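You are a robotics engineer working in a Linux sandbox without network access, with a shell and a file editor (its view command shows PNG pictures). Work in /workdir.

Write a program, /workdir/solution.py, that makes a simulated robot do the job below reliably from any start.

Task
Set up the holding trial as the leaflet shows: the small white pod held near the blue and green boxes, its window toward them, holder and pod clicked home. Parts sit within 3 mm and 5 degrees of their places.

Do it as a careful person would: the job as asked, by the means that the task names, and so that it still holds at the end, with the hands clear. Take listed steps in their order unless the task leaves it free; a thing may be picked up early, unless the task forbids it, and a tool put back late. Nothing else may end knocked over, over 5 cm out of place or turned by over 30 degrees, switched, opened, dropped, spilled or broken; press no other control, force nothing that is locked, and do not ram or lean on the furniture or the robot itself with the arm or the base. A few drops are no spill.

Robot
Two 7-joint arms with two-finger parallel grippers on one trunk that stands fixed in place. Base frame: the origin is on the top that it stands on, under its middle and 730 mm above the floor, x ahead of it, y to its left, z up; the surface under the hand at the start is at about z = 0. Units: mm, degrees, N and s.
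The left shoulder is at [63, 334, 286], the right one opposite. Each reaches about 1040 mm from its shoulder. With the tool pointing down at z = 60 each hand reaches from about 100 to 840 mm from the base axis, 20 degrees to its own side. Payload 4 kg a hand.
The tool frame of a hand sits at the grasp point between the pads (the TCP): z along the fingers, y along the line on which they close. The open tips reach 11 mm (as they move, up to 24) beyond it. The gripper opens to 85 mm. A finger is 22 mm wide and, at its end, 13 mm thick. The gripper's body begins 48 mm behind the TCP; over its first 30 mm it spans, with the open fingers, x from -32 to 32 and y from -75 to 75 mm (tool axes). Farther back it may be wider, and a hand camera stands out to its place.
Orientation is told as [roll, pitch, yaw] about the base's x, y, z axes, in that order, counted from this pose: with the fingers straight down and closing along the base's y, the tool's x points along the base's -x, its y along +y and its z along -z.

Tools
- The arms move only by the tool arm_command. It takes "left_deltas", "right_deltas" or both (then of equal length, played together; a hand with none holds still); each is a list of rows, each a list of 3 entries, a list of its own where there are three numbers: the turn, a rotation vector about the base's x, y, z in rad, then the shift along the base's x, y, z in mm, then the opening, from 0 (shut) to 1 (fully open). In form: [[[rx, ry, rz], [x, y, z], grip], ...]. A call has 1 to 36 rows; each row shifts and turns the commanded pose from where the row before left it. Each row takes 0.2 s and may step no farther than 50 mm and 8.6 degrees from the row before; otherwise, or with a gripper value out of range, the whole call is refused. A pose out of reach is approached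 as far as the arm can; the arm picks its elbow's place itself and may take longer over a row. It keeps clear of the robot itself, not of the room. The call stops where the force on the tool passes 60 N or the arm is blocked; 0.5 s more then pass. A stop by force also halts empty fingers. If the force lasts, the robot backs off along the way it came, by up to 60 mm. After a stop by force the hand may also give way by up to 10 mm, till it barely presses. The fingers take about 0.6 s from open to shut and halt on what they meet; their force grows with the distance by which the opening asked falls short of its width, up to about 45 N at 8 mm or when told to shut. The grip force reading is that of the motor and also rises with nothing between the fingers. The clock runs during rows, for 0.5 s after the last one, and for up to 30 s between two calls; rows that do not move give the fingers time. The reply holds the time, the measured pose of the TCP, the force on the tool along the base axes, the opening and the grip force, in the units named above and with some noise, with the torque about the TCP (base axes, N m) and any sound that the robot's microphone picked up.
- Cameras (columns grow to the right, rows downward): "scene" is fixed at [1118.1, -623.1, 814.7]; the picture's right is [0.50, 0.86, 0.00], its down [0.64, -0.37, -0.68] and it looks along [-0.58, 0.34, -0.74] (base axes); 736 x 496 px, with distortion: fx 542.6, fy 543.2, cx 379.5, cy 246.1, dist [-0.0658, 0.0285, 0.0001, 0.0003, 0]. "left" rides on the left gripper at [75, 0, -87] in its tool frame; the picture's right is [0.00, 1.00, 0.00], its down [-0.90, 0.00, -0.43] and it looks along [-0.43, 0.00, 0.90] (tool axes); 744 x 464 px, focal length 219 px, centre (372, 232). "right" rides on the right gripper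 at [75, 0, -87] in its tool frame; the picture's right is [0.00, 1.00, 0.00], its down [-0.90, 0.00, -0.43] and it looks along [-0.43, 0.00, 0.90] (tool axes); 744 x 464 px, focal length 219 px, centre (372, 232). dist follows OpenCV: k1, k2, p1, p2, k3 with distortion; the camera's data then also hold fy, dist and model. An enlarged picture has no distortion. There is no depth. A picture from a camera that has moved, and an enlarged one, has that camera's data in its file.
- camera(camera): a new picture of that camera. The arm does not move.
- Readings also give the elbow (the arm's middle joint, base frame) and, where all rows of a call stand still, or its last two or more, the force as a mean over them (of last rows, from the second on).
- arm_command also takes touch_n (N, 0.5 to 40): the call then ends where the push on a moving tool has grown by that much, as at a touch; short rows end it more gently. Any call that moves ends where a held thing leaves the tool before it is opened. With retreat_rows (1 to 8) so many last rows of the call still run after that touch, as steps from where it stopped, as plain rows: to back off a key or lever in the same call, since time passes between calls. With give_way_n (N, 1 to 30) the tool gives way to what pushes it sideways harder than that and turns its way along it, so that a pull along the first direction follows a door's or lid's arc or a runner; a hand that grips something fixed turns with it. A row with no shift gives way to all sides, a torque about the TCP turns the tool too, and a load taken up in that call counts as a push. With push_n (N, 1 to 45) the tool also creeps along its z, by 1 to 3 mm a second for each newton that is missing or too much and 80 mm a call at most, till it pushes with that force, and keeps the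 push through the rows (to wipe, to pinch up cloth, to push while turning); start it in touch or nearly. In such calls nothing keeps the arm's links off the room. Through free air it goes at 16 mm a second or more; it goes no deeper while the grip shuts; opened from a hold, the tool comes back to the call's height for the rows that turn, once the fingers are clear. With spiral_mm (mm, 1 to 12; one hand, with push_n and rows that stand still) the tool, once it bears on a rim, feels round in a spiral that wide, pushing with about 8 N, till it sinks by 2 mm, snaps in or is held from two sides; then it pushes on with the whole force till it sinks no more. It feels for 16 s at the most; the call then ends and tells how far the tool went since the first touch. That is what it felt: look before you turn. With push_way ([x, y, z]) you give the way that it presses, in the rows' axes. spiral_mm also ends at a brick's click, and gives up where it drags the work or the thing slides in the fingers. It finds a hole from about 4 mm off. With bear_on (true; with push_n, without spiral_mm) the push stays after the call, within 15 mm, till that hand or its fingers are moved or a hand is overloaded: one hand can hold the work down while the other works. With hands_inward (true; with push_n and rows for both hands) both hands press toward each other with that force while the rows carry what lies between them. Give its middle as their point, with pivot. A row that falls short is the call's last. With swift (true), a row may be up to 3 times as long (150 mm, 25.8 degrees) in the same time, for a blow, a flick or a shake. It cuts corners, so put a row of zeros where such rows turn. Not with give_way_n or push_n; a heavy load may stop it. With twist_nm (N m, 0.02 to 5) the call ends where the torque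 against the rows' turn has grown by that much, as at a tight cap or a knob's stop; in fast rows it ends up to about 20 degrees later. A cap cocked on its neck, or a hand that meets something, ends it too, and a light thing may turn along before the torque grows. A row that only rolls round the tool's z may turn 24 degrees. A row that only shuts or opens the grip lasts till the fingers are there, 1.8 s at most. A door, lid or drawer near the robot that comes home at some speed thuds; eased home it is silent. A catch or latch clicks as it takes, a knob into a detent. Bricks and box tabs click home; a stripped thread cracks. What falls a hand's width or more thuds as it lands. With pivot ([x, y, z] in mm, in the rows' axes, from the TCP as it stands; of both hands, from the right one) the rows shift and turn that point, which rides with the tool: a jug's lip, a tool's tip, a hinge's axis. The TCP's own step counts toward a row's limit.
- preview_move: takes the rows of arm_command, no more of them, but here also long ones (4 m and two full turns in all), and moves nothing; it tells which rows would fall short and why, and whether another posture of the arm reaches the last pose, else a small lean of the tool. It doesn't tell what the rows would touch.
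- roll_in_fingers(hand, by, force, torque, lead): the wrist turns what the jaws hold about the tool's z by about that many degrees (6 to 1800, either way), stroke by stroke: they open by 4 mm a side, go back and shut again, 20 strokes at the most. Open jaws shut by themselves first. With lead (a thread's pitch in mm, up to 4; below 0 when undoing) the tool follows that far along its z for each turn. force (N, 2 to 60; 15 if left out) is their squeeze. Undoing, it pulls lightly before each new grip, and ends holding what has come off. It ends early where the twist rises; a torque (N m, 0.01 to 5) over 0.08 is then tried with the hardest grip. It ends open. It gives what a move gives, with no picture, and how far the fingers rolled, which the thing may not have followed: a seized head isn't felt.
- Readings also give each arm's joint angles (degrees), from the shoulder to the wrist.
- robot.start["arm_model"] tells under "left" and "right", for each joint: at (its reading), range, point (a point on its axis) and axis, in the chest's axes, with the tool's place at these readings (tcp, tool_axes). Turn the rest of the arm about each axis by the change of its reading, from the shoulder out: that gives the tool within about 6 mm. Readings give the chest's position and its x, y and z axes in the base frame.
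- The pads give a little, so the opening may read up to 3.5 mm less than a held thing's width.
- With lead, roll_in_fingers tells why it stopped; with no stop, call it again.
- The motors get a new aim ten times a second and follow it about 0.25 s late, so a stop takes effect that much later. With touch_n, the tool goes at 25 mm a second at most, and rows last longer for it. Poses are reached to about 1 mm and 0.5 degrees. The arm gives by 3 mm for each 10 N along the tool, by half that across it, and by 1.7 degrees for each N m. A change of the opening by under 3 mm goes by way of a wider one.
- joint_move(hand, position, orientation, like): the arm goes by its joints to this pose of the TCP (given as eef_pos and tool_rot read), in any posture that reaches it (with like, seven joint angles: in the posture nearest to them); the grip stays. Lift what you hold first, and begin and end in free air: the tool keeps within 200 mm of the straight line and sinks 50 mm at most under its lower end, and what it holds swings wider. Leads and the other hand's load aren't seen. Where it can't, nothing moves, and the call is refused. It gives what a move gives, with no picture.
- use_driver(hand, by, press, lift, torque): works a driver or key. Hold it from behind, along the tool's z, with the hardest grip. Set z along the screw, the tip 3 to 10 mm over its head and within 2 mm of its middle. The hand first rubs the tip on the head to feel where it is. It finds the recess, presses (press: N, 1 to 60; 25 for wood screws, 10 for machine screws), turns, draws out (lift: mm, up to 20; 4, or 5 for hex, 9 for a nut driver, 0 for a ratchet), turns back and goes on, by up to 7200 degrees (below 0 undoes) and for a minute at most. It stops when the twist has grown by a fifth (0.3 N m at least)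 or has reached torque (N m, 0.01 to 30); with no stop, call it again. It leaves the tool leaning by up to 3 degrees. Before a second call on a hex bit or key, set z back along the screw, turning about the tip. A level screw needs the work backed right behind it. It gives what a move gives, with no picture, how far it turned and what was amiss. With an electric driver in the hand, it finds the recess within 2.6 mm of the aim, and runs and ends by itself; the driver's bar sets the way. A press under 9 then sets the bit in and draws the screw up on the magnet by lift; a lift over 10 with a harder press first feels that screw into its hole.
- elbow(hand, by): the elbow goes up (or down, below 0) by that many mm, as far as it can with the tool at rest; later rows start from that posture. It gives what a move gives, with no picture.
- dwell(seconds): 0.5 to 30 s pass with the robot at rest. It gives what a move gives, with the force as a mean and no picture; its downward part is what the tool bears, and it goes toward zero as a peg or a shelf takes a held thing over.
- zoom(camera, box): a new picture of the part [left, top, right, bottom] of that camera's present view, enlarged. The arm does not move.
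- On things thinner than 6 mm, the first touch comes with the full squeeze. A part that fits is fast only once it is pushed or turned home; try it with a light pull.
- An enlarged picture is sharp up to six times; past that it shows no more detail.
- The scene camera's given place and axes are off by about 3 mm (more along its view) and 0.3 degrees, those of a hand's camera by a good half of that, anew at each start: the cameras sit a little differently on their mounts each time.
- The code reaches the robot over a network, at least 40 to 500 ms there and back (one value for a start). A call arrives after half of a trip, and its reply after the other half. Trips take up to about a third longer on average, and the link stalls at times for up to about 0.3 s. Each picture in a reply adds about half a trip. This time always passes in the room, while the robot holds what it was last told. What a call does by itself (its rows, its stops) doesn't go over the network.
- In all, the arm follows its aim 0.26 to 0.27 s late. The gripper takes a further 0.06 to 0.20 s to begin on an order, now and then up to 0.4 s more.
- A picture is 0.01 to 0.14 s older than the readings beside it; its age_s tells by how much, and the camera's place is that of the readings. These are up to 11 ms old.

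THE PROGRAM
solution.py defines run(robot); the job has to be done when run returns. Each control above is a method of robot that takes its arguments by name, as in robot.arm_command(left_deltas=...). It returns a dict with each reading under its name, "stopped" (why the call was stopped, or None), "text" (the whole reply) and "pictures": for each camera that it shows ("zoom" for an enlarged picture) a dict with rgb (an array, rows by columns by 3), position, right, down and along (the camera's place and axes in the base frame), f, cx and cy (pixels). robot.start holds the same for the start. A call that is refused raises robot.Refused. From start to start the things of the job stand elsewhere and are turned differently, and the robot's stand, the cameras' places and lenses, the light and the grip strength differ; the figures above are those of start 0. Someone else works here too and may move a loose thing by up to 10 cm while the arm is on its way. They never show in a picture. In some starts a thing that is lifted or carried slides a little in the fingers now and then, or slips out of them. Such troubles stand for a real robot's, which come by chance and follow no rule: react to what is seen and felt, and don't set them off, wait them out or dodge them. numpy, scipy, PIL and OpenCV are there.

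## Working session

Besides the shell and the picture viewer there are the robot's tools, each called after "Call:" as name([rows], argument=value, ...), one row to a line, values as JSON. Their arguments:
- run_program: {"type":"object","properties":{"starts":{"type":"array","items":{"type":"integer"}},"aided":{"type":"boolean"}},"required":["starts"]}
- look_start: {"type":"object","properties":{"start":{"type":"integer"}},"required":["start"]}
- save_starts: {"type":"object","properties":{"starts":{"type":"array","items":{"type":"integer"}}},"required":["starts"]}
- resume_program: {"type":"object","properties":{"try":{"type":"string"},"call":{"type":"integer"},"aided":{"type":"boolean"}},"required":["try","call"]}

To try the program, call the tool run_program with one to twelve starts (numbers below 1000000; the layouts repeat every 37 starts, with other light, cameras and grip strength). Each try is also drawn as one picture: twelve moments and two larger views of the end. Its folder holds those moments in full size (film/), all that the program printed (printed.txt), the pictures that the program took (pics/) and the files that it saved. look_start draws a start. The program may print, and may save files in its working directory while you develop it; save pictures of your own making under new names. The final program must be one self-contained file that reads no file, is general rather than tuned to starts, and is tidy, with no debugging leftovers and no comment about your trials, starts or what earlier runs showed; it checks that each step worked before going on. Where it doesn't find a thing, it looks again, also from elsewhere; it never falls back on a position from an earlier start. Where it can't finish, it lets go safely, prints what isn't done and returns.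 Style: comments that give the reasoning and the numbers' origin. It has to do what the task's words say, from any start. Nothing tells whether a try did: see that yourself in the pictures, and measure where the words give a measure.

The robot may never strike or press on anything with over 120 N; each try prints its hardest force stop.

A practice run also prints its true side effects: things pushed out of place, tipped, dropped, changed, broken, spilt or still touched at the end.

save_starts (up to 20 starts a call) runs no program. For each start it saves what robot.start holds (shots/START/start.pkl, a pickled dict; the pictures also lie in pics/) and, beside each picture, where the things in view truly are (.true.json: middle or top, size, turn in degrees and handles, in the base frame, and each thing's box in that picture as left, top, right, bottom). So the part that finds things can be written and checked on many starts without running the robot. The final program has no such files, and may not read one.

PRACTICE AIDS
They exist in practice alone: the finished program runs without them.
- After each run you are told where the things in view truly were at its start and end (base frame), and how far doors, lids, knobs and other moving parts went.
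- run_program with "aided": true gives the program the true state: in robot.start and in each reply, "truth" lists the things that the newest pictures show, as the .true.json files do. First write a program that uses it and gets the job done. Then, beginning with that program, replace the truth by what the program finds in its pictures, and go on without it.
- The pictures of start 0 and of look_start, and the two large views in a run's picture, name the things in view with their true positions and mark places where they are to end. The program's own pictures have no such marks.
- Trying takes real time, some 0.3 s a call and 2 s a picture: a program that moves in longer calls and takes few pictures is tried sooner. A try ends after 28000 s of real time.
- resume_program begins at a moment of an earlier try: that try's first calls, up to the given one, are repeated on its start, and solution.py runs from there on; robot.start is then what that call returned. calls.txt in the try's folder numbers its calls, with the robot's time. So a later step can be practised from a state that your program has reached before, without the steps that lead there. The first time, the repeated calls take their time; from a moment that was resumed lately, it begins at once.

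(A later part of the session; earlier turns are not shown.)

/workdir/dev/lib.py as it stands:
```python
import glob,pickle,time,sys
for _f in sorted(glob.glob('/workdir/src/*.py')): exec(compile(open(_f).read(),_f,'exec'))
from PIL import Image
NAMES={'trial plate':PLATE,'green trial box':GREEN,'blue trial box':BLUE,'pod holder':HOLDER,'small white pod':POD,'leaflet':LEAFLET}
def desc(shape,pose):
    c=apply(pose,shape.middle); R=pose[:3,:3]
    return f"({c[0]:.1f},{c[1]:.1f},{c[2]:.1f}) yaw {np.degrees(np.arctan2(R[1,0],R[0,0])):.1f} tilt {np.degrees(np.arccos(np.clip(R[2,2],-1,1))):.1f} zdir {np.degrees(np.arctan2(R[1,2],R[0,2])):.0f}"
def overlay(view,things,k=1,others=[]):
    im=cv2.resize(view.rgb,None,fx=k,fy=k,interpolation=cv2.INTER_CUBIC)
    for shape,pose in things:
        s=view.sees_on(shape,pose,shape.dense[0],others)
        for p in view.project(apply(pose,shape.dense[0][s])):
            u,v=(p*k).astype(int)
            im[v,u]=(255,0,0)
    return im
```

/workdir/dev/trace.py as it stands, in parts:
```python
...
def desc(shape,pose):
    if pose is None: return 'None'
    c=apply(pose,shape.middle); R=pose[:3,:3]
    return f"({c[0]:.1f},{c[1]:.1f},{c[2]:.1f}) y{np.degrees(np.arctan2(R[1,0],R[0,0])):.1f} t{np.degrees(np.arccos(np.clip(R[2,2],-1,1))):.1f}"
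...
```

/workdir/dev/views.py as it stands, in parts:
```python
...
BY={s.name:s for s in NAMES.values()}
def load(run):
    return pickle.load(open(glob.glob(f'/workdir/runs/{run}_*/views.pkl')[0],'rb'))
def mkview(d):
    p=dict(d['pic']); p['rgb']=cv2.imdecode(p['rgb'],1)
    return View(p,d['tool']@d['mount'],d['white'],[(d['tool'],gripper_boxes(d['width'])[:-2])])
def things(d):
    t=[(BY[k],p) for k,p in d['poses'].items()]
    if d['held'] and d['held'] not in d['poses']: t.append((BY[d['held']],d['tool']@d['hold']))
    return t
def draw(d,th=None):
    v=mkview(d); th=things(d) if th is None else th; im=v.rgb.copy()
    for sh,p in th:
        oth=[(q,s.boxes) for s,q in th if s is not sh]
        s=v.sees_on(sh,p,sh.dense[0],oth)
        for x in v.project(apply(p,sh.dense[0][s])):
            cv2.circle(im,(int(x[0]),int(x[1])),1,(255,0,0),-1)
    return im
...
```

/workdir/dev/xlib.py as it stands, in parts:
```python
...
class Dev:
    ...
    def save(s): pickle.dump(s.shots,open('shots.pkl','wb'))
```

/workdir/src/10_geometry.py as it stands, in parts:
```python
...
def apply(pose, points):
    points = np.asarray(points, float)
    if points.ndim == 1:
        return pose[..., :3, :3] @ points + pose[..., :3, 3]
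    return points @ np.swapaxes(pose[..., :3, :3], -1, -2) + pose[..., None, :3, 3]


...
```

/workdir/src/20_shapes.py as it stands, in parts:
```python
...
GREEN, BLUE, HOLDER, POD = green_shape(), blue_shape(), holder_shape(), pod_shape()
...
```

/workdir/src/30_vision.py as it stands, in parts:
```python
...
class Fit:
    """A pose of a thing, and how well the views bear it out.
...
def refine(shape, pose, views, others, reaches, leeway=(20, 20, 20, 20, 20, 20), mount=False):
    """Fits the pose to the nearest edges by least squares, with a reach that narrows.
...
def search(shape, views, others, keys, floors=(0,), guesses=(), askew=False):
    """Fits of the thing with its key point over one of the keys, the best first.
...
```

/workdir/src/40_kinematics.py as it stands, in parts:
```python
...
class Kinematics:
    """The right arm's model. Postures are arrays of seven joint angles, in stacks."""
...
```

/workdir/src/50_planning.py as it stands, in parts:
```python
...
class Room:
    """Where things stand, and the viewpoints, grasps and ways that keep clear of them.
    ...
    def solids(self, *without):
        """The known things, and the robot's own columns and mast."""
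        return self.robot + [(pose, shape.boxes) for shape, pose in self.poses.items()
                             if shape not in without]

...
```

```bash
cd /workdir; grep -v "posture fix" runs/018_start29/log.txt | cut -c1-230
```

```text
   3.2 c1 overview (0,)
  39.3 c13   search plate v[0, 1, 2, 3] m0.80 e2941 iv3.5 (591.0,-359.4,16.2) y135.0 t0.5 T(590, -357, 17) y135 t0 rival m0.25 e950  2s
  39.3 c13   search leafl v[0, 1, 2, 3] m0.64 e3574 iv2.6 (385.1,-566.0,99.0) y138.4 t60.1 T(410, -538, 133) y138 t0 rival m0.12 e255  3s
  39.3 c13   search green v[0, 1, 2, 3] m0.74 e1176 iv1.9 (769.0,-441.9,21.5) y51.8 t2.2 T(767, -441, 21) y51 t0 rival m0.73 e917  7s
  39.3 c13   search blue  v[0, 1, 2, 3] m0.67 e720 iv2.1 (684.8,-520.9,31.5) y43.0 t1.3 T(685, -519, 31) y44 t0 rival m0.48 e448  4s
  39.3 c13   search holde v[0, 1, 2, 3] m0.47 e978 iv2.7 (351.2,-188.9,59.2) y-60.5 t2.4 T(351, -187, 61) y-61 t0 rival m0.23 e346  9s
  39.3 c13   search pod v[0, 1, 2, 3] m0.52 e511 iv2.2 (570.2,-159.5,28.0) y167.8 t2.0 T(569, -158, 30) y166 t0 rival m0.54 e469  13s
 119.1 c35 calibrated [ 75.32  -0.6  -86.86] (590.3,-357.3,17.0) y135.0 t0.0 T(590, -357, 17) y135 t0
 119.1 c35 STEP green box
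 142.4 c48   search green v[8, 9] m0.87 e1047 iv1.4 (767.0,-440.7,21.0) y50.9 t0.7 T(767, -441, 21) y51 t0 rival m0.88 e607  5s
 142.4 c48   transfer w56 tilt 1->0 tip [ 0.  0. 17.] to (615.7,-382.7,30.0) y135.0 t0.0 q [[-9, 74, 0, 27, 0, 79, 60], [-6, 49, 0, 81, 0, 49, 141]] 1s
 160.0 c54   confirm green v10 m0.86 iv0.68 moved [0.4 0.4] (767.2,-440.5,21.3) y51.1 t0.3 T(767, -441, 21) y51 t0
 161.4 c56     arm_command {'touch_n': 6} heard None stopped in row 13 : the force on the tool changed by as mu [768.8, -440.1, 57.6] w 70.4 
 165.8 c57 !! SETBACK in pick : the fingers met something on their way round the green box
 165.8 c57 overview (0,)
 205.8 c81   search green v[11, 12, 13, 14] m0.84 e1269 iv1.7 (823.1,-440.1,19.9) y49.0 t1.1 T(822, -440, 21) y48 t0 rival m0.66 e945  7s
 205.8 c81 STEP green box
 237.4 c93   search green v[15, 16] m0.84 e1150 iv1.5 (821.5,-440.0,21.2) y48.5 t0.3 T(822, -440, 21) y48 t0 rival m0.79 e738  4s
 237.4 c93   transfer w56 tilt 20->20 tip [ 0.  0. 21.] to (615.7,-382.7,30.0) y135.0 t0.0 q [[-16, 74, 0, 28, -19, 69, -110], [-12, 62, 0, 56, -11, 80, -30]] 0s
 255.0 c100   confirm green v17 m0.84 iv0.67 moved [0.4 0.5] (821.6,-440.4,21.2) y48.5 t0.6 T(822, -440, 21) y48 t0
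 264.2 c106   hold v18 m0.83 change [-0.8  0.2  0. ] [ 0.   0.1 -0. ] (821.3,-439.6,51.9) y48.5 t0.3 T(822, -440, 52) y48 t0 2s
 271.0 c109   hold v19 m0.79 change [ 0.   0.  -0.1] [ 0.   0.2 -0. ] (615.9,-383.0,55.8) y134.9 t0.1 T(616, -383, 55) y135 t0 3s
 273.5 c111   confirm plate v20 m0.78 iv0.31 moved [0.2 0.3] (590.2,-357.4,17.2) y135.1 t0.3 T(590, -357, 17) y135 t0
 274.9 c113     arm_command {'touch_n': 5} heard None stopped in row 20 : the force on the tool changed by as mu [621.3, -388.4, 49.2] w 55.8 
 280.6 c115   hold v21 m0.77 change [ 0.4 -0.  -0.2] [ 0.   0.  -0.1] (616.0,-383.4,30.6) y134.9 t0.1 T(616, -383, 30) y135 t0 3s
 280.6 c115   push_home True snapped False err place [0.9 0.1] F [0.2, -0.1, 0.1]
 287.8 c119   confirm green v22 m0.82 iv0.61 moved [0.6 0. ] (616.1,-383.2,30.2) y135.0 t0.0 T(616, -383, 30) y135 t0
 287.8 c119 STEP blue box
 304.6 c129   search blue  v[23, 24] m0.78 e630 iv1.5 (684.4,-519.2,30.6) y-136.0 t0.1 T(685, -519, 31) y44 t0 rival m0.50 e239  3s
 304.6 c129   transfer w50 tilt 0->0 tip [ 0.  0. 31.] to (607.6,-374.7,74.2) y-45.0 t0.0 q [[-17, 61, 0, 54, 0, 66, -29], [-5, 44, 0, 81, 0, 55, 50]] 2s
 318.7 c135   confirm blue  v25 m0.87 iv0.58 moved [0.7 0.5] (684.7,-519.3,31.2) y-136.0 t0.6 T(685, -519, 31) y44 t0
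 327.6 c141   hold v26 m0.81 change [-0.1  0.2 -0.6] [ 0.  -0.3 -0. ] (684.4,-519.7,61.1) y-135.9 t1.0 T(684, -519, 61) y44 t0 2s
 336.3 c145   hold v27 m0.74 change [0.1 0.  0.1] [-0.1  0.2 -0.1] (608.7,-374.5,99.0) y-45.2 t0.1 T(608, -375, 99) y135 t1 3s
 338.6 c147   confirm green v28 m0.68 iv0.25 moved [0.4 0.3] (616.4,-383.0,30.3) y135.3 t0.1 T(616, -383, 30) y135 t0
 340.0 c149     arm_command {'touch_n': 5} heard None stopped in row 21 : the force on the tool changed by as mu [607.8, -374.7, 95.3] w 50.3 
 346.1 c151   hold v29 m0.71 change [ 0.1 -0.  -0. ] [-0.1  0.  -0. ] (608.0,-374.6,74.5) y-45.2 t0.2 T(608, -375, 74) y135 t1 3s
 346.1 c151   push_home True snapped False err place [1.  0.2] F [-0.8, -0.5, 0.1]
 353.1 c155   confirm blue  v30 m0.79 iv0.49 moved [0.9 0.2] (608.5,-374.3,74.3) y-45.1 t0.2 T(608, -375, 74) y135 t0
 353.1 c155 STEP holder
 372.9 c167   search holde v[31, 32] m0.78 e843 iv1.3 (351.1,-186.6,60.3) y-60.5 t0.2 T(351, -187, 61) y-61 t0 rival m0.35 e405  4s
 372.9 c167   transfer w45 tilt 0->0 tip [ 0.  0. 71.] to (543.3,-310.3,72.5) y135.0 t0.0 q [[26, 22, 0, 126, 0, 31, -87], [2, 36, 0, 95, 0, 49, 133]] 2s
 394.9 c174   confirm holde v33 m0.81 iv0.56 moved [0.7 0.2] (350.8,-187.1,60.7) y-60.7 t0.2 T(351, -187, 61) y-61 t0
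 403.7 c180   hold v34 m0.76 change [-0.   0.3 -0.1] [ 0.  -0.2  0.1] (352.1,-186.5,89.6) y-60.6 t0.2 T(352, -186, 89) y-61 t0 2s
 418.4 c185   hold v35 m0.77 change [ 0.  -0.   0.1] [-0.2  0.1  0. ] (542.1,-312.7,107.0) y134.8 t0.3 T(542, -313, 106) y135 t0 3s
 420.9 c187   confirm plate v36 m0.73 iv0.30 moved [0.2 0.1] (590.4,-357.3,17.1) y134.9 t0.0 T(590, -357, 17) y135 t0
 422.3 c189     arm_command {'touch_n': 5} heard None stopped in row 15 : the force on the tool changed by as mu [543.3, -311.4, 126.2] w 45.0 
 426.0 c190     arm_command {'push_n': 8, 'spiral_mm': 3} heard None stopped in row 3 : it sank and bears again, or is held fro [543.8, -311.6, 115.0] w 45.0 [0.5, -1.0, -11.0]
 430.0 c192   hold v37 m0.75 change [-0.1 -0.   0.2] [-0.   0.2 -0. ] (543.4,-310.5,78.2) y134.9 t1.3 T(544, -311, 78) y135 t1 3s
 432.1 c194     arm_command {'touch_n': 24} heard snap stopped in row 14 : the force on the tool changed by as mu [544.1, -310.4, 109.6] w 45.0 
 436.6 c196   hold v38 m0.73 change [ 0.2  0.  -0.2] [0.  0.1 0. ] (543.6,-309.9,73.1) y134.9 t0.5 T(544, -310, 73) y135 t0 3s
 436.6 c196   push_home True snapped True err place [0.7 0.5] F [-1.7, -0.1, 0.1]
 443.6 c200   confirm holde v39 m0.80 iv0.50 moved [0.6 0.2] (543.3,-309.7,72.7) y134.9 t0.2 T(543, -310, 73) y135 t0
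 443.6 c200 STEP pod
 463.9 c213   search pod v[40, 41] m0.69 e526 iv1.5 (569.1,-158.4,30.8) y166.6 t0.0 T(569, -158, 30) y166 t0 rival m0.54 e331  3s
 463.9 c213   transfer w38 tilt 0->0 tip [-10.  -0.  28.] to (543.7,-310.1,121.9) y134.9 t0.2 q [[18, 48, 0, 84, 0, 48, 149], [1, 34, 0, 91, 0, 55, 134]] 1s
 480.6 c220   confirm pod v42 m0.69 iv0.57 moved [0.8 0.6] (568.9,-157.9,31.3) y166.0 t0.1 T(569, -158, 30) y166 t0
 489.6 c226   hold v43 m0.73 change [-0.   0.2  1.6] [-0.2 -0.2  0. ] (568.6,-158.1,59.2) y166.2 t0.3 T(569, -158, 58) y166 t0 2s
 496.4 c229   hold v44 m0.72 change [ 0.5 -0.  -0.9] [ 0.1 -0.1  0.1] (543.4,-309.0,178.6) y135.0 t0.2 T(544, -310, 177) y135 t0 3s
 498.6 c231   confirm holde v45 m0.70 iv0.34 moved [0.3 0.2] (543.6,-309.8,72.8) y134.8 t0.1 T(543, -310, 73) y135 t0
 499.9 c233     arm_command {'touch_n': 5} heard snap None [551.5, -317.4, 146.1] w 38.1 
 507.7 c234     arm_command {'touch_n': 5} heard None stopped in row 3 : the force on the tool changed by as muc [551.3, -317.4, 145.9] w 38.1 
 510.1 c236   hold v46 m0.64 change [0.3 0.  0.5] [0. 1. 0.] (543.7,-309.6,123.4) y135.0 t1.1 T(544, -311, 122) y135 t0 3s
 512.2 c238     arm_command {'touch_n': 24} heard None stopped in row 11 : the force on the tool changed by as mu [551.3, -317.6, 146.1] w 38.1 
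 516.0 c240   hold v47 m0.63 change [ 0.1 -0.  -0.1] [ 0.   0.6 -0. ] (543.5,-309.8,123.6) y135.0 t1.1 T(544, -311, 122) y135 t0 3s
 516.0 c240   push_home True snapped True err place [2.  1.1] F [-1.5, 0.7, 0.7]
 522.9 c244   confirm pod v48 m0.76 iv0.45 moved [0.9 0.1] (544.1,-310.6,122.7) y134.9 t0.3 T(544, -311, 122) y135 t0
 522.9 c244 STEP green box
 541.9 c256   search green v[49, 50] m0.66 e417 iv0.6 (616.1,-383.0,33.4) y134.9 t3.6 T(616, -383, 30) y135 t0   3s
 561.8 c267   search blue  v[51, 52] m0.70 e438 iv1.1 (607.8,-374.5,73.9) y-45.3 t0.1 T(608, -375, 74) y135 t0 rival m0.53 e193  2s
 561.8 c267   transfer w44 tilt 0->0 tip [ 0.  0. 31.] to (385.9,-56.0,31.0) y-120.0 t0.0 q [[-5, 44, 0, 81, 0, 55, 139], [40, 37, 0, 110, 0, 34, 20]] 1s
 570.3 c272   confirm blue  v53 m0.83 iv0.46 moved [0.7 0.2] (607.6,-374.1,74.4) y-45.2 t0.3 T(608, -375, 74) y135 t0
 579.5 c278   hold v54 m0.80 change [-0.1  0.1  1.2] [ 0.  -0.2  0. ] (607.5,-374.4,104.1) y-45.5 t0.2 T(608, -375, 104) y135 t0 2s
 589.2 c281   hold v55 m0.82 change [-0.1  0.  -0.3] [-0.  -0.3 -0. ] (386.4,-56.9,52.0) y-119.9 t0.3 T(386, -57, 52) y60 t0 2s
 591.1 c283     arm_command {'touch_n': 3} heard None stopped in row 11 : the force on the tool changed by as mu [385.3, -56.3, 54.6] w 44.3 
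 599.0 c285 STEP green box
 622.7 c298   search green v[56, 57] m0.87 e995 iv1.3 (616.0,-383.0,30.1) y134.9 t0.3 T(616, -383, 30) y135 t0 rival m0.82 e524  3s
 622.7 c298 STEP blue box
 651.7 c312   search blue  v[58, 59] m0.83 e644 iv1.5 (385.0,-56.8,30.3) y60.2 t0.2 T(385, -57, 31) y60 t0 rival m0.45 e264  2s
 651.7 c312   transfer w44 tilt 0->0 tip [ 0.  0. 31.] to (607.4,-374.2,74.1) y134.9 t0.3 q [[40, 37, 0, 110, 0, 34, 20], [-5, 44, 0, 81, 0, 54, 139]] 1s
 661.3 c318   confirm blue  v60 m0.81 iv0.57 moved [0.7 0.1] (385.3,-56.6,30.9) y60.3 t0.1 T(385, -57, 31) y60 t0
 670.5 c324   hold v61 m0.82 change [-0.1  0.1  0.8] [ 0.2 -0.1 -0. ] (383.8,-57.8,61.0) y60.1 t0.4 T(384, -58, 61) y60 t0 2s
 680.1 c327   hold v62 m0.81 change [0.  0.  0.4] [0.1 0.3 0. ] (607.5,-375.7,99.1) y134.8 t0.2 T(608, -376, 99) y135 t0 2s
 682.0 c329   confirm green v63 m0.63 iv0.19 moved [0.3 0.4] (615.9,-382.7,30.2) y135.1 t0.1 T(616, -383, 30) y135 t0
 683.4 c331     arm_command {'touch_n': 5} heard None stopped in row 20 : the force on the tool changed by as mu [607.2, -374.9, 97.7] w 44.0 
 689.3 c333   hold v64 m0.74 change [ 0.2 -0.  -0.1] [0.1 0.3 0. ] (607.4,-374.8,74.3) y134.8 t0.3 T(607, -375, 74) y135 t0 2s
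 689.3 c333   push_home True snapped False err place [0.7 0.4] F [0.7, -0.4, 0.6]
 696.0 c337   confirm blue  v65 m0.81 iv0.49 moved [0.9 0.4] (607.1,-374.8,74.6) y134.9 t0.2 T(607, -375, 74) y135 t0
 696.0 c337 STEP holder
 720.9 c350   search holde v[66, 67] m0.41 e324 iv0.7 (543.9,-310.1,72.2) y134.9 t0.1 T(544, -310, 73) y135 t0 rival m0.43 e293  2s
 732.1 c355   search holde v[66, 67, 68] m0.45 e522 iv1.1 (543.4,-310.3,72.2) y134.7 t0.2 T(544, -310, 73) y135 t0 rival m0.34 e390  3s
 732.1 c355 STEP pod
 754.2 c366   search pod v[69, 70] m0.75 e450 iv1.2 (544.0,-310.8,122.9) y134.8 t0.3 T(544, -311, 122) y135 t0 rival m0.38 e275  3s
 754.2 c366 STEP green box
 783.0 c379   search green v[71, 72] m0.66 e477 iv0.7 (616.1,-383.0,33.6) y135.0 t4.0 T(616, -383, 30) y135 t0   3s
 803.1 c390   search blue  v[73, 74] m0.68 e429 iv1.1 (607.5,-375.2,73.7) y135.0 t0.1 T(607, -375, 74) y135 t0   2s
 803.1 c390   transfer w44 tilt 0->0 tip [ 0.  0. 31.] to (385.9,-56.0,31.0) y180.0 t0.0 q [[-5, 44, 0, 81, 0, 55, 140], [40, 37, 0, 110, 0, 34, 140]] 1s
 817.5 c396   confirm blue  v75 m0.83 iv0.46 moved [0.8 0.2] (607.2,-375.1,74.5) y135.0 t0.2 T(607, -375, 74) y135 t0
 826.7 c402   hold v76 m0.81 change [-0.8  0.2  1.8] [-0.  -0.   0.1] (608.9,-375.3,102.9) y134.8 t0.2 T(609, -376, 103) y135 t0 3s
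 836.9 c406   hold v77 m0.83 change [ 0.1 -0.  -0.3] [-0.  -0.2  0. ] (385.4,-55.4,53.7) y-180.0 t0.2 T(386, -56, 53) y-180 t0 3s
 839.5 c408     arm_command {'touch_n': 3} heard None stopped in row 11 : the force on the tool changed by as mu [384.5, -56.4, 55.3] w 44.0 
 847.4 c410 STEP green box
 869.7 c422   search green v[78, 79] m0.87 e981 iv1.3 (616.2,-382.6,29.6) y135.2 t0.4 T(616, -383, 30) y135 t0 rival m0.81 e512  4s
 869.7 c422 STEP blue box
 898.3 c435   search blue  v[80, 81] m0.87 e583 iv1.3 (385.6,-56.5,30.9) y179.4 t0.4 T(386, -57, 31) y-180 t0 rival m0.51 e280  3s
 898.3 c435   transfer w44 tilt 0->0 tip [ 0.  0. 31.] to (607.7,-373.8,73.5) y135.2 t0.4 q [[40, 36, 0, 110, 0, 33, -40], [-4, 44, 0, 81, 1, 55, -41]] 1s
 919.5 c443   confirm blue  v82 m0.85 iv0.57 moved [0.7 1. ] (385.9,-57.0,31.3) y-180.0 t0.6 T(386, -57, 31) y-180 t0
 928.5 c449   hold v83 m0.82 change [-1.5  0.2  0.2] [-0.  -0.4  0. ] (384.7,-56.9,60.7) y180.0 t0.9 T(384, -57, 61) y180 t0 3s
 939.2 c453   hold v84 m0.76 change [ 0.2 -0.  -0.1] [ 0.   0.3 -0. ] (608.6,-373.2,99.3) y135.3 t0.8 T(608, -373, 99) y135 t1 3s
 941.5 c455   confirm green v85 m0.47 iv0.23 moved [0.7 0.5] (616.5,-383.3,29.7) y135.1 t0.8 T(616, -383, 30) y135 t0
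 943.0 c457     arm_command {'touch_n': 5} heard None stopped in row 20 : the force on the tool changed by as mu [609.3, -374.5, 97.1] w 44.0 
 948.6 c459   hold v86 m0.71 change [0.  0.  0.1] [ 0.   0.1 -0. ] (608.1,-374.0,74.8) y135.2 t0.5 T(608, -373, 75) y135 t1 3s
 948.6 c459   push_home True snapped False err place [1.1 0.6] F [-0.3, -0.2, 0.8]
 955.4 c463   confirm blue  v87 m0.60 iv0.49 moved [0.6 1.4] (608.1,-374.2,73.8) y135.3 t1.7 T(608, -374, 74) y135 t0
 955.4 c463 STEP holder
 982.3 c475   search holde v[88, 89] m0.44 e347 iv0.7 (543.6,-309.9,72.3) y134.6 t0.3 T(544, -310, 73) y135 t0 rival m0.47 e296  5s
 996.1 c480   search holde v[88, 89, 90] m0.46 e536 iv1.1 (543.3,-310.2,72.4) y134.6 t0.3 T(544, -310, 73) y135 t0 rival m0.37 e407  7s
 996.1 c480 STEP pod
1023.2 c492   search pod v[91, 92] m0.75 e454 iv1.2 (544.0,-310.0,123.0) y134.7 t2.0 T(544, -311, 122) y135 t0 rival m0.39 e289  5s
1023.2 c492 STEP green box
1052.1 c504   search green v[93, 94] m0.75 e384 iv0.6 (616.3,-382.8,29.6) y135.4 t0.5 T(616, -383, 30) y135 t0   5s
1067.0 c509   search green v[93, 94, 95] m0.69 e529 iv0.8 (616.5,-382.5,29.7) y135.2 t0.5 T(616, -383, 30) y135 t0   8s
1067.0 c509 STEP blue box
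1091.4 c520   search blue  v[96, 97] m0.56 e400 iv1.2 (608.6,-374.1,74.2) y135.5 t1.5 T(608, -374, 74) y135 t0 rival m0.48 e171  3s
1091.4 c520 STEP holder
1109.7 c531   search holde v[98, 99] m0.53 e394 iv0.8 (543.7,-310.1,72.3) y135.2 t0.5 T(544, -310, 73) y135 t0 rival m0.49 e321  5s
1109.7 c531 STEP pod
1131.2 c542   search pod v[100, 101] m0.49 e373 iv1.3 (544.2,-310.5,122.3) y134.5 t0.8 T(544, -311, 122) y135 t0 rival m0.46 e278  3s
1136.3 c543 END {'green': ((616, -383, 30), 135.0, 0), 'blue ': ((608, -374, 74), 135.0, 0), 'holde': ((544, -310, 73), 135.0, 0), 'pod': ((544, -311, 122), 135.0, 0), 'leafl': ((410, -538, 133), 138.0, 0), 'plate': ((590, -357, 1
```

```bash
cd /workdir && grep -v "posture fix" runs/018_start0/log.txt | cut -c1-200 | grep -v "^ *[0-9.]* c[0-9]*   confirm" | head -90
```

```text
   3.6 c1 overview (0,)
  42.1 c13   search plate v[0, 1, 2, 3] m0.77 e2971 iv3.4 (590.4,-357.4,19.0) y135.6 t0.2 T(590, -357, 17) y135 t0 rival m0.25 e678  2s
  42.1 c13   search leafl v[0, 1, 2, 3] m0.60 e2568 iv2.4 (319.3,-613.2,102.1) y135.7 t60.1 T(345, -588, 133) y136 t0 rival m0.10 e10  2s
  42.1 c13   search green v[0, 1, 2, 3] m0.71 e725 iv1.1 (674.9,-627.9,27.3) y-24.9 t1.7 T(679, -628, 21) y-26 t0 rival m0.57 e560  6s
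  42.1 c13   search blue  v[0, 1, 2, 3] m0.57 e611 iv1.9 (534.8,-553.9,32.8) y19.1 t1.8 T(534, -555, 31) y-162 t0 rival m0.48 e435  4s
  42.1 c13   search holde v[0, 1, 2, 3] m0.45 e894 iv2.4 (300.7,-177.4,18.7) y122.8 t88.4 T(298, -176, 17) y91 t88 rival m0.22 e378  5s
  42.1 c13   search pod v[0, 1, 2, 3] m0.51 e608 iv2.5 (515.7,-121.8,15.2) y163.3 t91.5 T(516, -119, 14) y-149 t90 rival m0.52 e548  15s
 125.1 c35 calibrated [ 74.31  -0.98 -89.07] (590.2,-357.2,17.0) y134.8 t0.0 T(590, -357, 17) y135 t0
 125.1 c35 STEP green box
 144.0 c45   search green v[8, 9] m0.87 e1011 iv1.4 (678.7,-628.4,21.1) y-25.7 t0.2 T(679, -628, 21) y-26 t0 rival m0.87 e611  4s
 144.0 c45   transfer w56 tilt 0->0 tip [ 0.  0. 17.] to (615.6,-382.7,30.0) y134.8 t0.0 q [[-26, 68, 0, 41, 0, 72, 0], [-6, 49, 0, 81, 0, 49, 140]] 1s
 169.0 c57   hold v11 m0.78 change [ 0.5 -0.4  0. ] [ 0.1  0.  -0.1] (681.6,-627.5,50.6) y-25.6 t0.3 T(681, -627, 50) y-26 t0 3s
 180.5 c61   hold v12 m0.73 change [0.2 0.  0.1] [0.2 0.  0.1] (615.2,-382.9,53.8) y134.6 t0.1 T(616, -383, 54) y135 t0 2s
 184.7 c65     arm_command {'touch_n': 5} heard None stopped in row 16 : the force on the tool changed by as mu [616.5, -382.7, 52.3] w 56.2 
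 188.6 c66     arm_command {'push_n': 8, 'spiral_mm': 3} heard None stopped in row 3 : it sank and bears again, or is held fro [615.9, -382.7, 46.4] w 56.2 [-0.5, 0.2, -5.5]
 192.7 c68   hold v14 m0.72 change [ 0.   0.  -0.4] [ 0.1 -0.5  0. ] (615.4,-382.4,30.6) y135.0 t0.3 T(616, -383, 30) y135 t0 2s
 192.7 c68   push_home True snapped False err place [0.7 0.3] F [-0.3, 0.5, -1.0]
 200.2 c72 STEP blue box
 220.3 c84   search blue  v[16, 17] m0.89 e573 iv1.3 (533.6,-554.8,30.5) y18.7 t0.6 T(534, -555, 31) y-162 t0 rival m0.49 e273  2s
 220.3 c84   transfer w50 tilt 1->0 tip [ 0.  0. 31.] to (606.9,-374.0,74.4) y-45.0 t0.4 q [[-26, 45, 0, 89, -1, 45, 135], [-5, 44, 0, 82, 0, 54, 49]] 1s
 247.0 c97   hold v19 m0.83 change [ 0.3 -0.4 -0.3] [ 0.2 -0.4 -0.2] (531.3,-555.9,61.6) y17.9 t0.5 T(532, -556, 61) y-162 t0 3s
 255.8 c101   hold v20 m0.82 change [ 0.2 -0.   0.2] [ 0.  -0.2 -0. ] (607.1,-374.6,99.7) y-44.8 t0.4 T(607, -375, 100) y135 t0 2s
 259.9 c105     arm_command {'touch_n': 5} heard None stopped in row 21 : the force on the tool changed by as mu [606.8, -374.8, 95.6] w 50.1 
 266.2 c107   hold v22 m0.76 change [ 0.2  0.  -0.1] [ 0.   0.2 -0. ] (607.3,-374.0,74.4) y-44.8 t0.2 T(607, -375, 74) y135 t0 3s
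 266.2 c107   push_home True snapped False err place [0.5 0.4] F [0.1, -0.7, 1.6]
 273.6 c111 STEP holder
 294.6 c122   search holde v[24, 25] m0.70 e696 iv1.2 (298.1,-175.3,16.6) y112.0 t87.7 T(298, -176, 17) y91 t88 rival m0.28 e292  4s
 294.6 c122   transfer w45 tilt 48->40 tip [-5. -0. 71.] to (543.3,-310.1,72.5) y134.8 t0.0 q [[60, 55, 0, 100, 23, 71, 14], [-12, 62, 0, 55, -21, 98, 151]] 1s
 324.6 c135   hold v27 m0.77 change [ 0.2 -0.3  0.2] [-0.   0.7 -0.1] (297.1,-175.0,45.0) y93.5 t87.4 T(297, -176, 45) y99 t88 3s
 336.1 c139   hold v28 m0.79 change [ 0.1 -0.   0.1] [ 0.   0.2 -0. ] (541.7,-311.7,106.3) y134.8 t0.2 T(542, -312, 106) y135 t1 3s
 340.8 c143     arm_command {'touch_n': 5} heard None stopped in row 14 : the force on the tool changed by as mu [556.8, -326.0, 123.0] w 44.5 
 344.4 c144     arm_command {'push_n': 8, 'spiral_mm': 3} heard None stopped in row 3 : it sank and bears again, or is held fro [556.8, -322.5, 110.8] w 44.5 [0.2, 3.3, -12.3]
 351.6 c146   hold v30 m0.79 change [ 0.1 -0.  -0.1] [0. 0. 0.] (542.3,-309.1,78.9) y135.2 t0.5 T(543, -309, 78) y135 t1 3s
 354.4 c148     arm_command {'touch_n': 24} heard snap stopped in row 16 : the force on the tool changed by as mu [557.1, -324.0, 105.2] w 44.5 
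 359.5 c150   hold v31 m0.80 change [ 0. -0. -0.] [0.  0.1 0. ] (542.7,-310.0,73.6) y134.9 t0.7 T(543, -310, 73) y135 t0 3s
 359.5 c150   push_home True snapped True err place [1.3 0.7] F [-1.2, 0.9, 0.6]
 367.1 c154 STEP pod
 387.0 c165   search pod v[33, 34] m0.58 e394 iv1.5 (515.5,-118.8,15.1) y67.9 t87.8 T(516, -119, 14) y-149 t90 rival m0.41 e232  4s
 387.0 c165   transfer: none 1 1s
 387.0 c165   transfer w38 tilt 28->60 tip [-5.  0. 43.] to (361.9,-32.1,30.0) y150.0 t0.0 q [[26, 67, 0, 49, 1, 92, 5], [15, 66, 0, 77, -38, 89, 154]] 0s
 410.3 c177   hold v36 m0.69 change [ 0.7 -0.2 -0.2] [-0.2 -0.7 -0. ] (516.1,-117.6,43.8) y127.3 t90.1 T(516, -118, 44) y114 t90 3s
 422.2 c181   hold v37 m0.64 change [ 0.5 -0.2 -0.7] [-0.   0.5  0.1] (362.6,-33.9,49.6) y150.0 t0.4 T(362, -33, 48) y150 t0 2s
 424.7 c183     arm_command {'touch_n': 3} heard None stopped in row 11 : the force on the tool changed by as mu [383.8, -43.8, 54.4] w 38.2 
 432.8 c185 STEP pod
 456.4 c197   search pod v[38, 39] m0.57 e400 iv1.5 (361.8,-31.1,30.2) y150.2 t0.6 T(362, -31, 30) y150 t0 rival m0.47 e252  3s
 456.4 c197   transfer w38 tilt 1->0 tip [-10.  -0.  28.] to (543.0,-310.5,121.9) y135.0 t0.3 q [[43, 37, 0, 109, -1, 34, 108], [1, 34, 0, 92, 0, 54, 134]] 1s
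 482.6 c210   hold v41 m0.66 change [-0.5 -0.4 -0.1] [ 0.1 -0.1 -0. ] (362.1,-32.6,61.5) y149.8 t0.3 T(363, -33, 61) y150 t0 3s
 491.3 c213   hold v42 m0.68 change [ 0.7  0.1 -1.4] [-0.1 -0.3  0. ] (542.6,-312.8,177.3) y135.0 t0.5 T(544, -313, 175) y135 t0 2s
 495.5 c217     arm_command {'touch_n': 5} heard snap stopped in row 36 : the force on the tool changed by as mu [550.4, -317.8, 144.1] w 38.2 
 505.2 c219   hold v44 m0.57 change [ 0.3 -0.   1.2] [0.  1.8 0. ] (542.6,-310.5,123.1) y135.0 t1.8 T(544, -311, 122) y135 t0 3s
 507.5 c221     arm_command {'touch_n': 24} heard None stopped in row 11 : the force on the tool changed by as mu [550.0, -317.3, 144.1] w 38.2 
 511.6 c223   hold v45 m0.57 change [0.4 0.1 0.3] [-0.   2.3  0. ] (541.8,-310.5,122.4) y135.0 t2.7 T(543, -311, 122) y135 t1 3s
 511.6 c223   push_home True snapped True err place [2.  2.7] F [0.6, 2.7, -0.2]
 519.1 c227 STEP green box
 548.7 c241   search green v[47, 48] m0.65 e303 iv0.5 (615.8,-382.7,33.1) y135.1 t3.9 T(616, -383, 30) y135 t0   3s
 573.3 c249   search green v[47, 48, 49] m0.59 e402 iv0.8 (615.6,-382.4,33.4) y135.2 t4.1 T(616, -383, 30) y135 t0 rival m0.58 e387  4s
 591.9 c255   search green v[47, 48, 49, 50] m0.65 e542 iv1.0 (615.8,-382.8,29.7) y135.0 t179.6 T(616, -383, 30) y135 t0 rival m0.65 e542  5s
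 618.5 c267   search blue  v[51, 52] m0.32 e310 iv1.5 (613.4,-368.5,80.9) y-44.9 t87.8 T(607, -375, 74) y135 t0 rival m0.29 e135  2s
 618.5 c267   search blue  v[51, 52] m0.33 e235 iv1.5 (610.3,-371.8,76.8) y-45.2 t78.5 T(607, -375, 74) y135 t0 rival m0.48 e172 {'askew': True} 4s
 618.5 c267   transfer w50 tilt 49->30 tip [ 0. -4. 44.] to (361.9,-32.1,31.0) y60.0 t0.0 q [[-32, 45, 0, 110, -81, 48, 147], [67, 40, 0, 113, 48, 42, 43]] 1s
 652.7 c281   hold v54 m0.68 change [ -4.9  -0.2 -13. ] [ 0.   0.9 -0. ] (600.9,-380.5,112.8) y-45.1 t78.9 T(607, -374, 104) y135 t0 2s
 666.9 c285   hold v55 m0.62 change [-0.  -0.1 -1.6] [ 0.   8.2 -0. ] (361.6,-29.7,54.2) y59.9 t8.0 T(369, -33, 43) y-120 t79 2s
 669.2 c287     arm_command {'touch_n': 3} heard None stopped in row 11 : the force on the tool changed by as mu [358.6, -27.1, 49.0] w 49.8 
 677.1 c289 STEP green box
 703.4 c302   search green v[56, 57] m0.84 e974 iv1.3 (615.7,-383.1,29.8) y134.9 t0.7 T(616, -383, 30) y135 t0 rival m0.56 e497  3s
 703.4 c302 STEP blue box
 733.2 c315   search blue  v[58, 59] m0.85 e538 iv1.3 (372.4,-35.7,21.7) y60.2 t91.4 T(372, -36, 22) y-120 t90 rival m0.56 e299  2s
 733.2 c315   transfer w50 tilt 39->49 tip [ 0.  0. 18.] to (607.4,-374.0,73.7) y-45.1 t179.3 q [[73, 47, 0, 112, 57, 47, 27], [-31, 44, 0, 110, -82, 48, 147]] 1s
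 753.8 c327   hold v61 m0.79 change [-0.2 -0.4 -0.1] [-0.  -0.4 -0.1] (370.3,-36.1,51.8) y60.4 t89.9 T(371, -36, 51) y-120 t90 2s
 768.7 c331   hold v62 m0.81 change [-0.9  0.1 10.8] [ 0.1  9.1 -0. ] (613.3,-370.7,88.1) y-45.0 t171.5 T(608, -376, 96) y135 t1 2s
 771.0 c333 !! SETBACK in confirm : the green box is not where it should be
 788.2 c338   hold v64 m0.86 change [ 0.3  0.  -0.8] [-0.1 -0.1  0.1] (364.4,-35.4,50.2) y-119.9 t179.8 T(359, -33, 58) y60 t9 2s
 790.6 c340     arm_command {'touch_n': 3} heard None stopped in row 13 : the force on the tool changed by as mu [347.6, -24.9, 63.4] w 49.9 
 798.7 c342 overview (0,)
 848.5 c368   search blue  v[65, 66, 67, 68] m0.82 e931 iv2.3 (349.3,-26.8,32.3) y-113.6 t0.8 T(349, -28, 31) y65 t0 rival m0.59 e654  5s
 848.5 c368 STEP green box
 882.8 c380   search green v[69, 70] m0.71 e892 iv1.3 (615.7,-383.2,29.9) y134.8 t0.5 T(616, -383, 30) y135 t0 rival m0.65 e446  4s
 882.8 c380 STEP blue box
 911.9 c393   search blue  v[71, 72] m0.93 e595 iv1.3 (348.7,-27.7,30.5) y-115.3 t0.3 T(349, -28, 31) y65 t0 rival m0.53 e277  3s
 911.9 c393   transfer w44 tilt 0->0 tip [ 0.  0. 31.] to (607.0,-374.4,73.8) y134.8 t0.5 q [[46, 36, 0, 111, 1, 33, 18], [-5, 44, 0, 82, 0, 54, -41]] 1s
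 933.7 c405   hold v74 m0.82 change [ 0.3 -0.3  0.4] [-0.3 -0.5  0.1] (348.1,-26.3,61.3) y-115.1 t0.7 T(348, -27, 60) y65 t0 3s
 945.2 c409   hold v75 m0.78 change [0.2 0.  0.2] [-0.1 -0.2  0. ] (606.4,-373.0,100.6) y135.0 t0.2 T(606, -373, 100) y-45 t1 3s
 949.5 c413     arm_command {'touch_n': 5} heard None stopped in row 20 : the force on the tool changed by as mu [606.3, -374.4, 97.7] w 43.9 
 955.5 c415   hold v77 m0.64 change [0.2 0.  0. ] [0.  0.2 0.1] (607.5,-375.0,75.0) y134.8 t0.8 T(606, -374, 75) y-45 t1 3s
 955.5 c415   push_home True snapped False err place [1.3 0.8] F [0.1, 0.6, 0.0]
 963.1 c419 STEP holder
 993.1 c432   search holde v[79, 80] m0.51 e368 iv0.7 (543.9,-310.8,72.6) y-44.6 t0.8 T(543, -310, 73) y135 t0 rival m0.37 e348  5s
1007.6 c437   search holde v[79, 80, 81] m0.46 e567 iv1.1 (543.1,-310.4,72.2) y135.1 t0.6 T(543, -310, 73) y135 t0 rival m0.39 e449  7s
1007.6 c437 STEP pod
1038.8 c449   search pod v[82, 83] m0.62 e410 iv1.1 (544.0,-311.1,122.1) y134.8 t1.5 T(543, -311, 122) y135 t0 rival m0.55 e338  7s
```

```bash
cd /workdir && sed -i "s#glob.glob(f'/workdir/runs/{run}_\*/views.pkl')#glob.glob(f'/workdir/runs/{run}*/views.pkl')#" dev/views.py && cat > dev/h2.py <<'E'
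exec(open('/workdir/dev/views.py').read().split("if __name__")[0])
D=load('018_start29'); V=D['views']; ims=[]
for ids in ((49,50),(71,72)):
    views=[mkview(V[i]) for i in ids]; d=V[ids[0]]
    room=Room(Kinematics(D['start'])); room.poses.update({BY[k]:p for k,p in d['poses'].items()})
    others=room.solids(GREEN); pose=room.poses[GREEN]
    fits=search(GREEN,views,others,[apply(pose,GREEN.key_point)],{0,9},[pose])
    for f in fits: print(f'm{f.match:.2f} e{f.evidence:.0f} iv{f.in_view:.2f}',desc(GREEN,f.pose))
    f=Fit(GREEN,refine(GREEN,pose,views,others,(3,2,1.2,.8),[10]*6),views,others); print('prior',f'm{f.match:.2f} e{f.evidence:.0f} iv{f.in_view:.2f}',desc(GREEN,f.pose))
    for i in ids: ims.append(draw(V[i],[(s,fits[0].pose if s is GREEN else p) for s,p in things(V[i])]))
ims=[cv2.resize(i,(744,464)) for i in ims]
Image.fromarray(np.vstack([np.hstack(ims[k:k+2]) for k in range(0,len(ims),2)])).save('/workdir/v.png')
E
OMP_NUM_THREADS=1 python3 dev/h2.py
```

```text
m0.66 e417 iv0.62 (616.1,-383.0,33.4) yaw 134.9 tilt 3.5 zdir -49
m0.65 e361 iv0.57 (616.4,-383.3,29.7) yaw 134.9 tilt 1.1 zdir 148
m0.49 e282 iv0.68 (616.4,-383.3,29.7) yaw -45.1 tilt 1.1 zdir 146
m0.60 e281 iv0.47 (616.3,-383.3,29.7) yaw 134.9 tilt 178.9 zdir -32
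m0.60 e281 iv0.47 (616.3,-383.3,29.7) yaw -45.1 tilt 178.9 zdir -32
m0.43 e150 iv0.50 (620.1,-380.5,33.3) yaw 141.9 tilt 1.7 zdir -47
prior m0.66 e363 iv0.57 (616.4,-383.3,29.8) yaw 134.9 tilt 1.1 zdir 148
m0.66 e478 iv0.72 (616.1,-383.0,33.6) yaw 135.0 tilt 3.9 zdir -42
m0.66 e478 iv0.72 (616.1,-383.0,33.6) yaw 135.0 tilt 3.9 zdir -42
m0.56 e283 iv0.47 (616.6,-383.5,29.5) yaw 135.0 tilt 1.4 zdir 134
m0.49 e269 iv0.47 (616.7,-383.5,29.5) yaw -45.1 tilt 178.4 zdir -46
m0.49 e269 iv0.47 (616.7,-383.5,29.5) yaw 134.9 tilt 178.4 zdir -46
m0.38 e226 iv0.64 (616.6,-383.5,29.5) yaw -45.0 tilt 1.5 zdir 140
prior m0.56 e419 iv0.66 (616.6,-383.5,29.5) yaw 135.0 tilt 1.5 zdir 133
```

View /workdir/v.png

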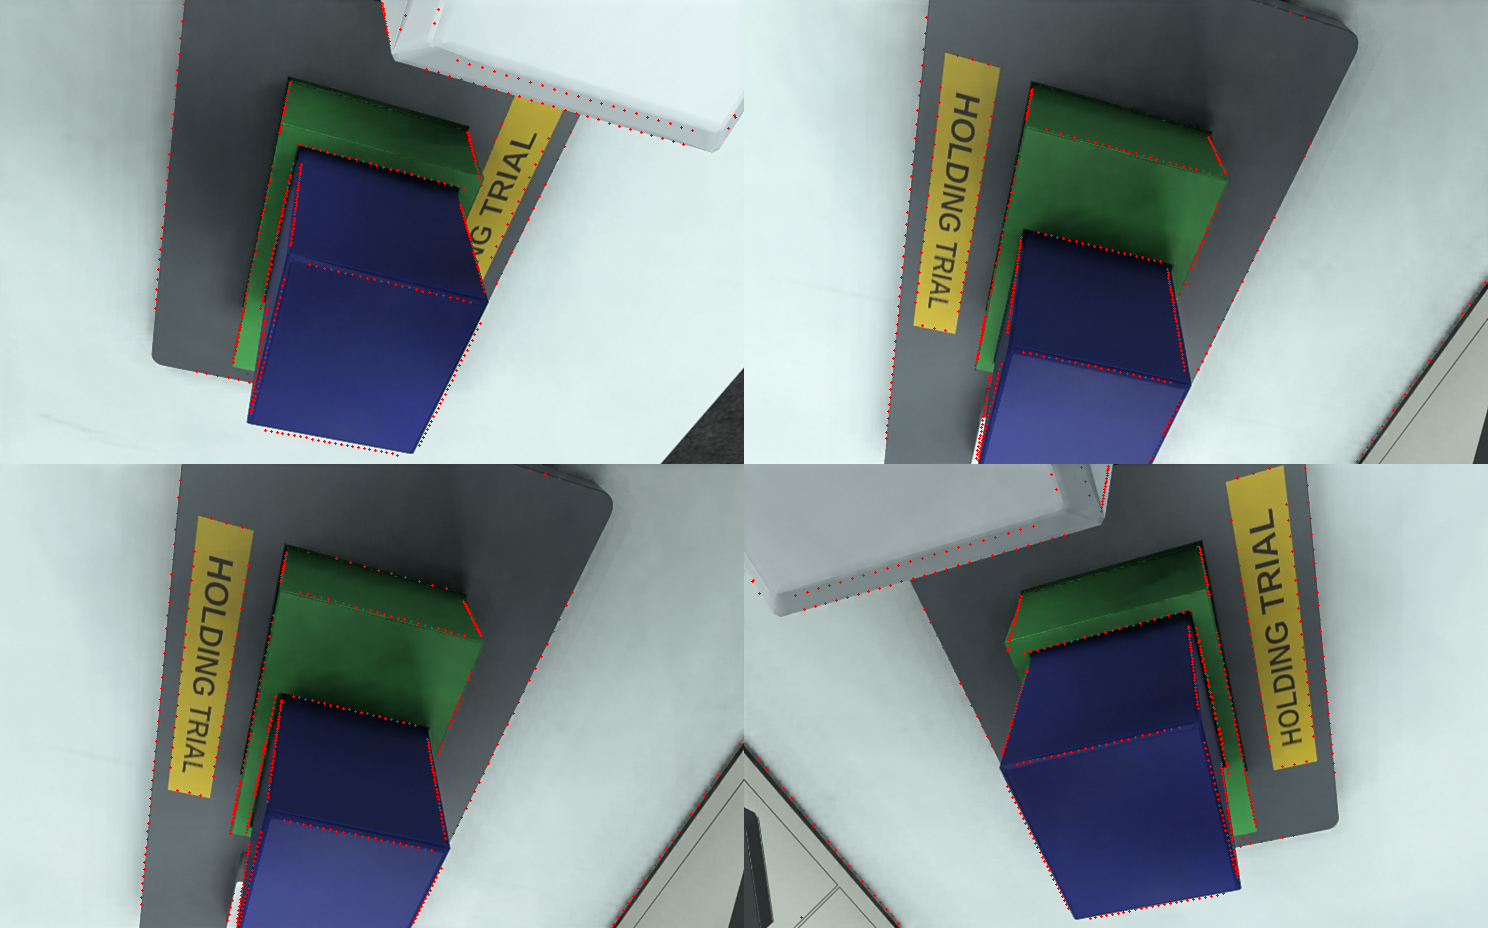

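```bash
cd /workdir && python3 dev/views.py 018_start0 62 63 61 44 42 37; grep -n "SETBACK\|END" runs/018_start0/log.txt | cut -c1-250
```

```text
103: 771.0 c333 !! SETBACK in confirm : the green box is not where it should be
179:1486.8 c639 END {'green': ((616, -383, 30), 135.0, 0), 'blue ': ((608, -375, 74), 135.0, 0), 'holde': ((543, -310, 73), 135.0, 0), 'pod': ((543, -311, 122), 135.0, 0), 'leafl': ((345, -588, 133), 136.0, 0), 'plate': ((590, -357, 17), 135.0, 0)} u
```

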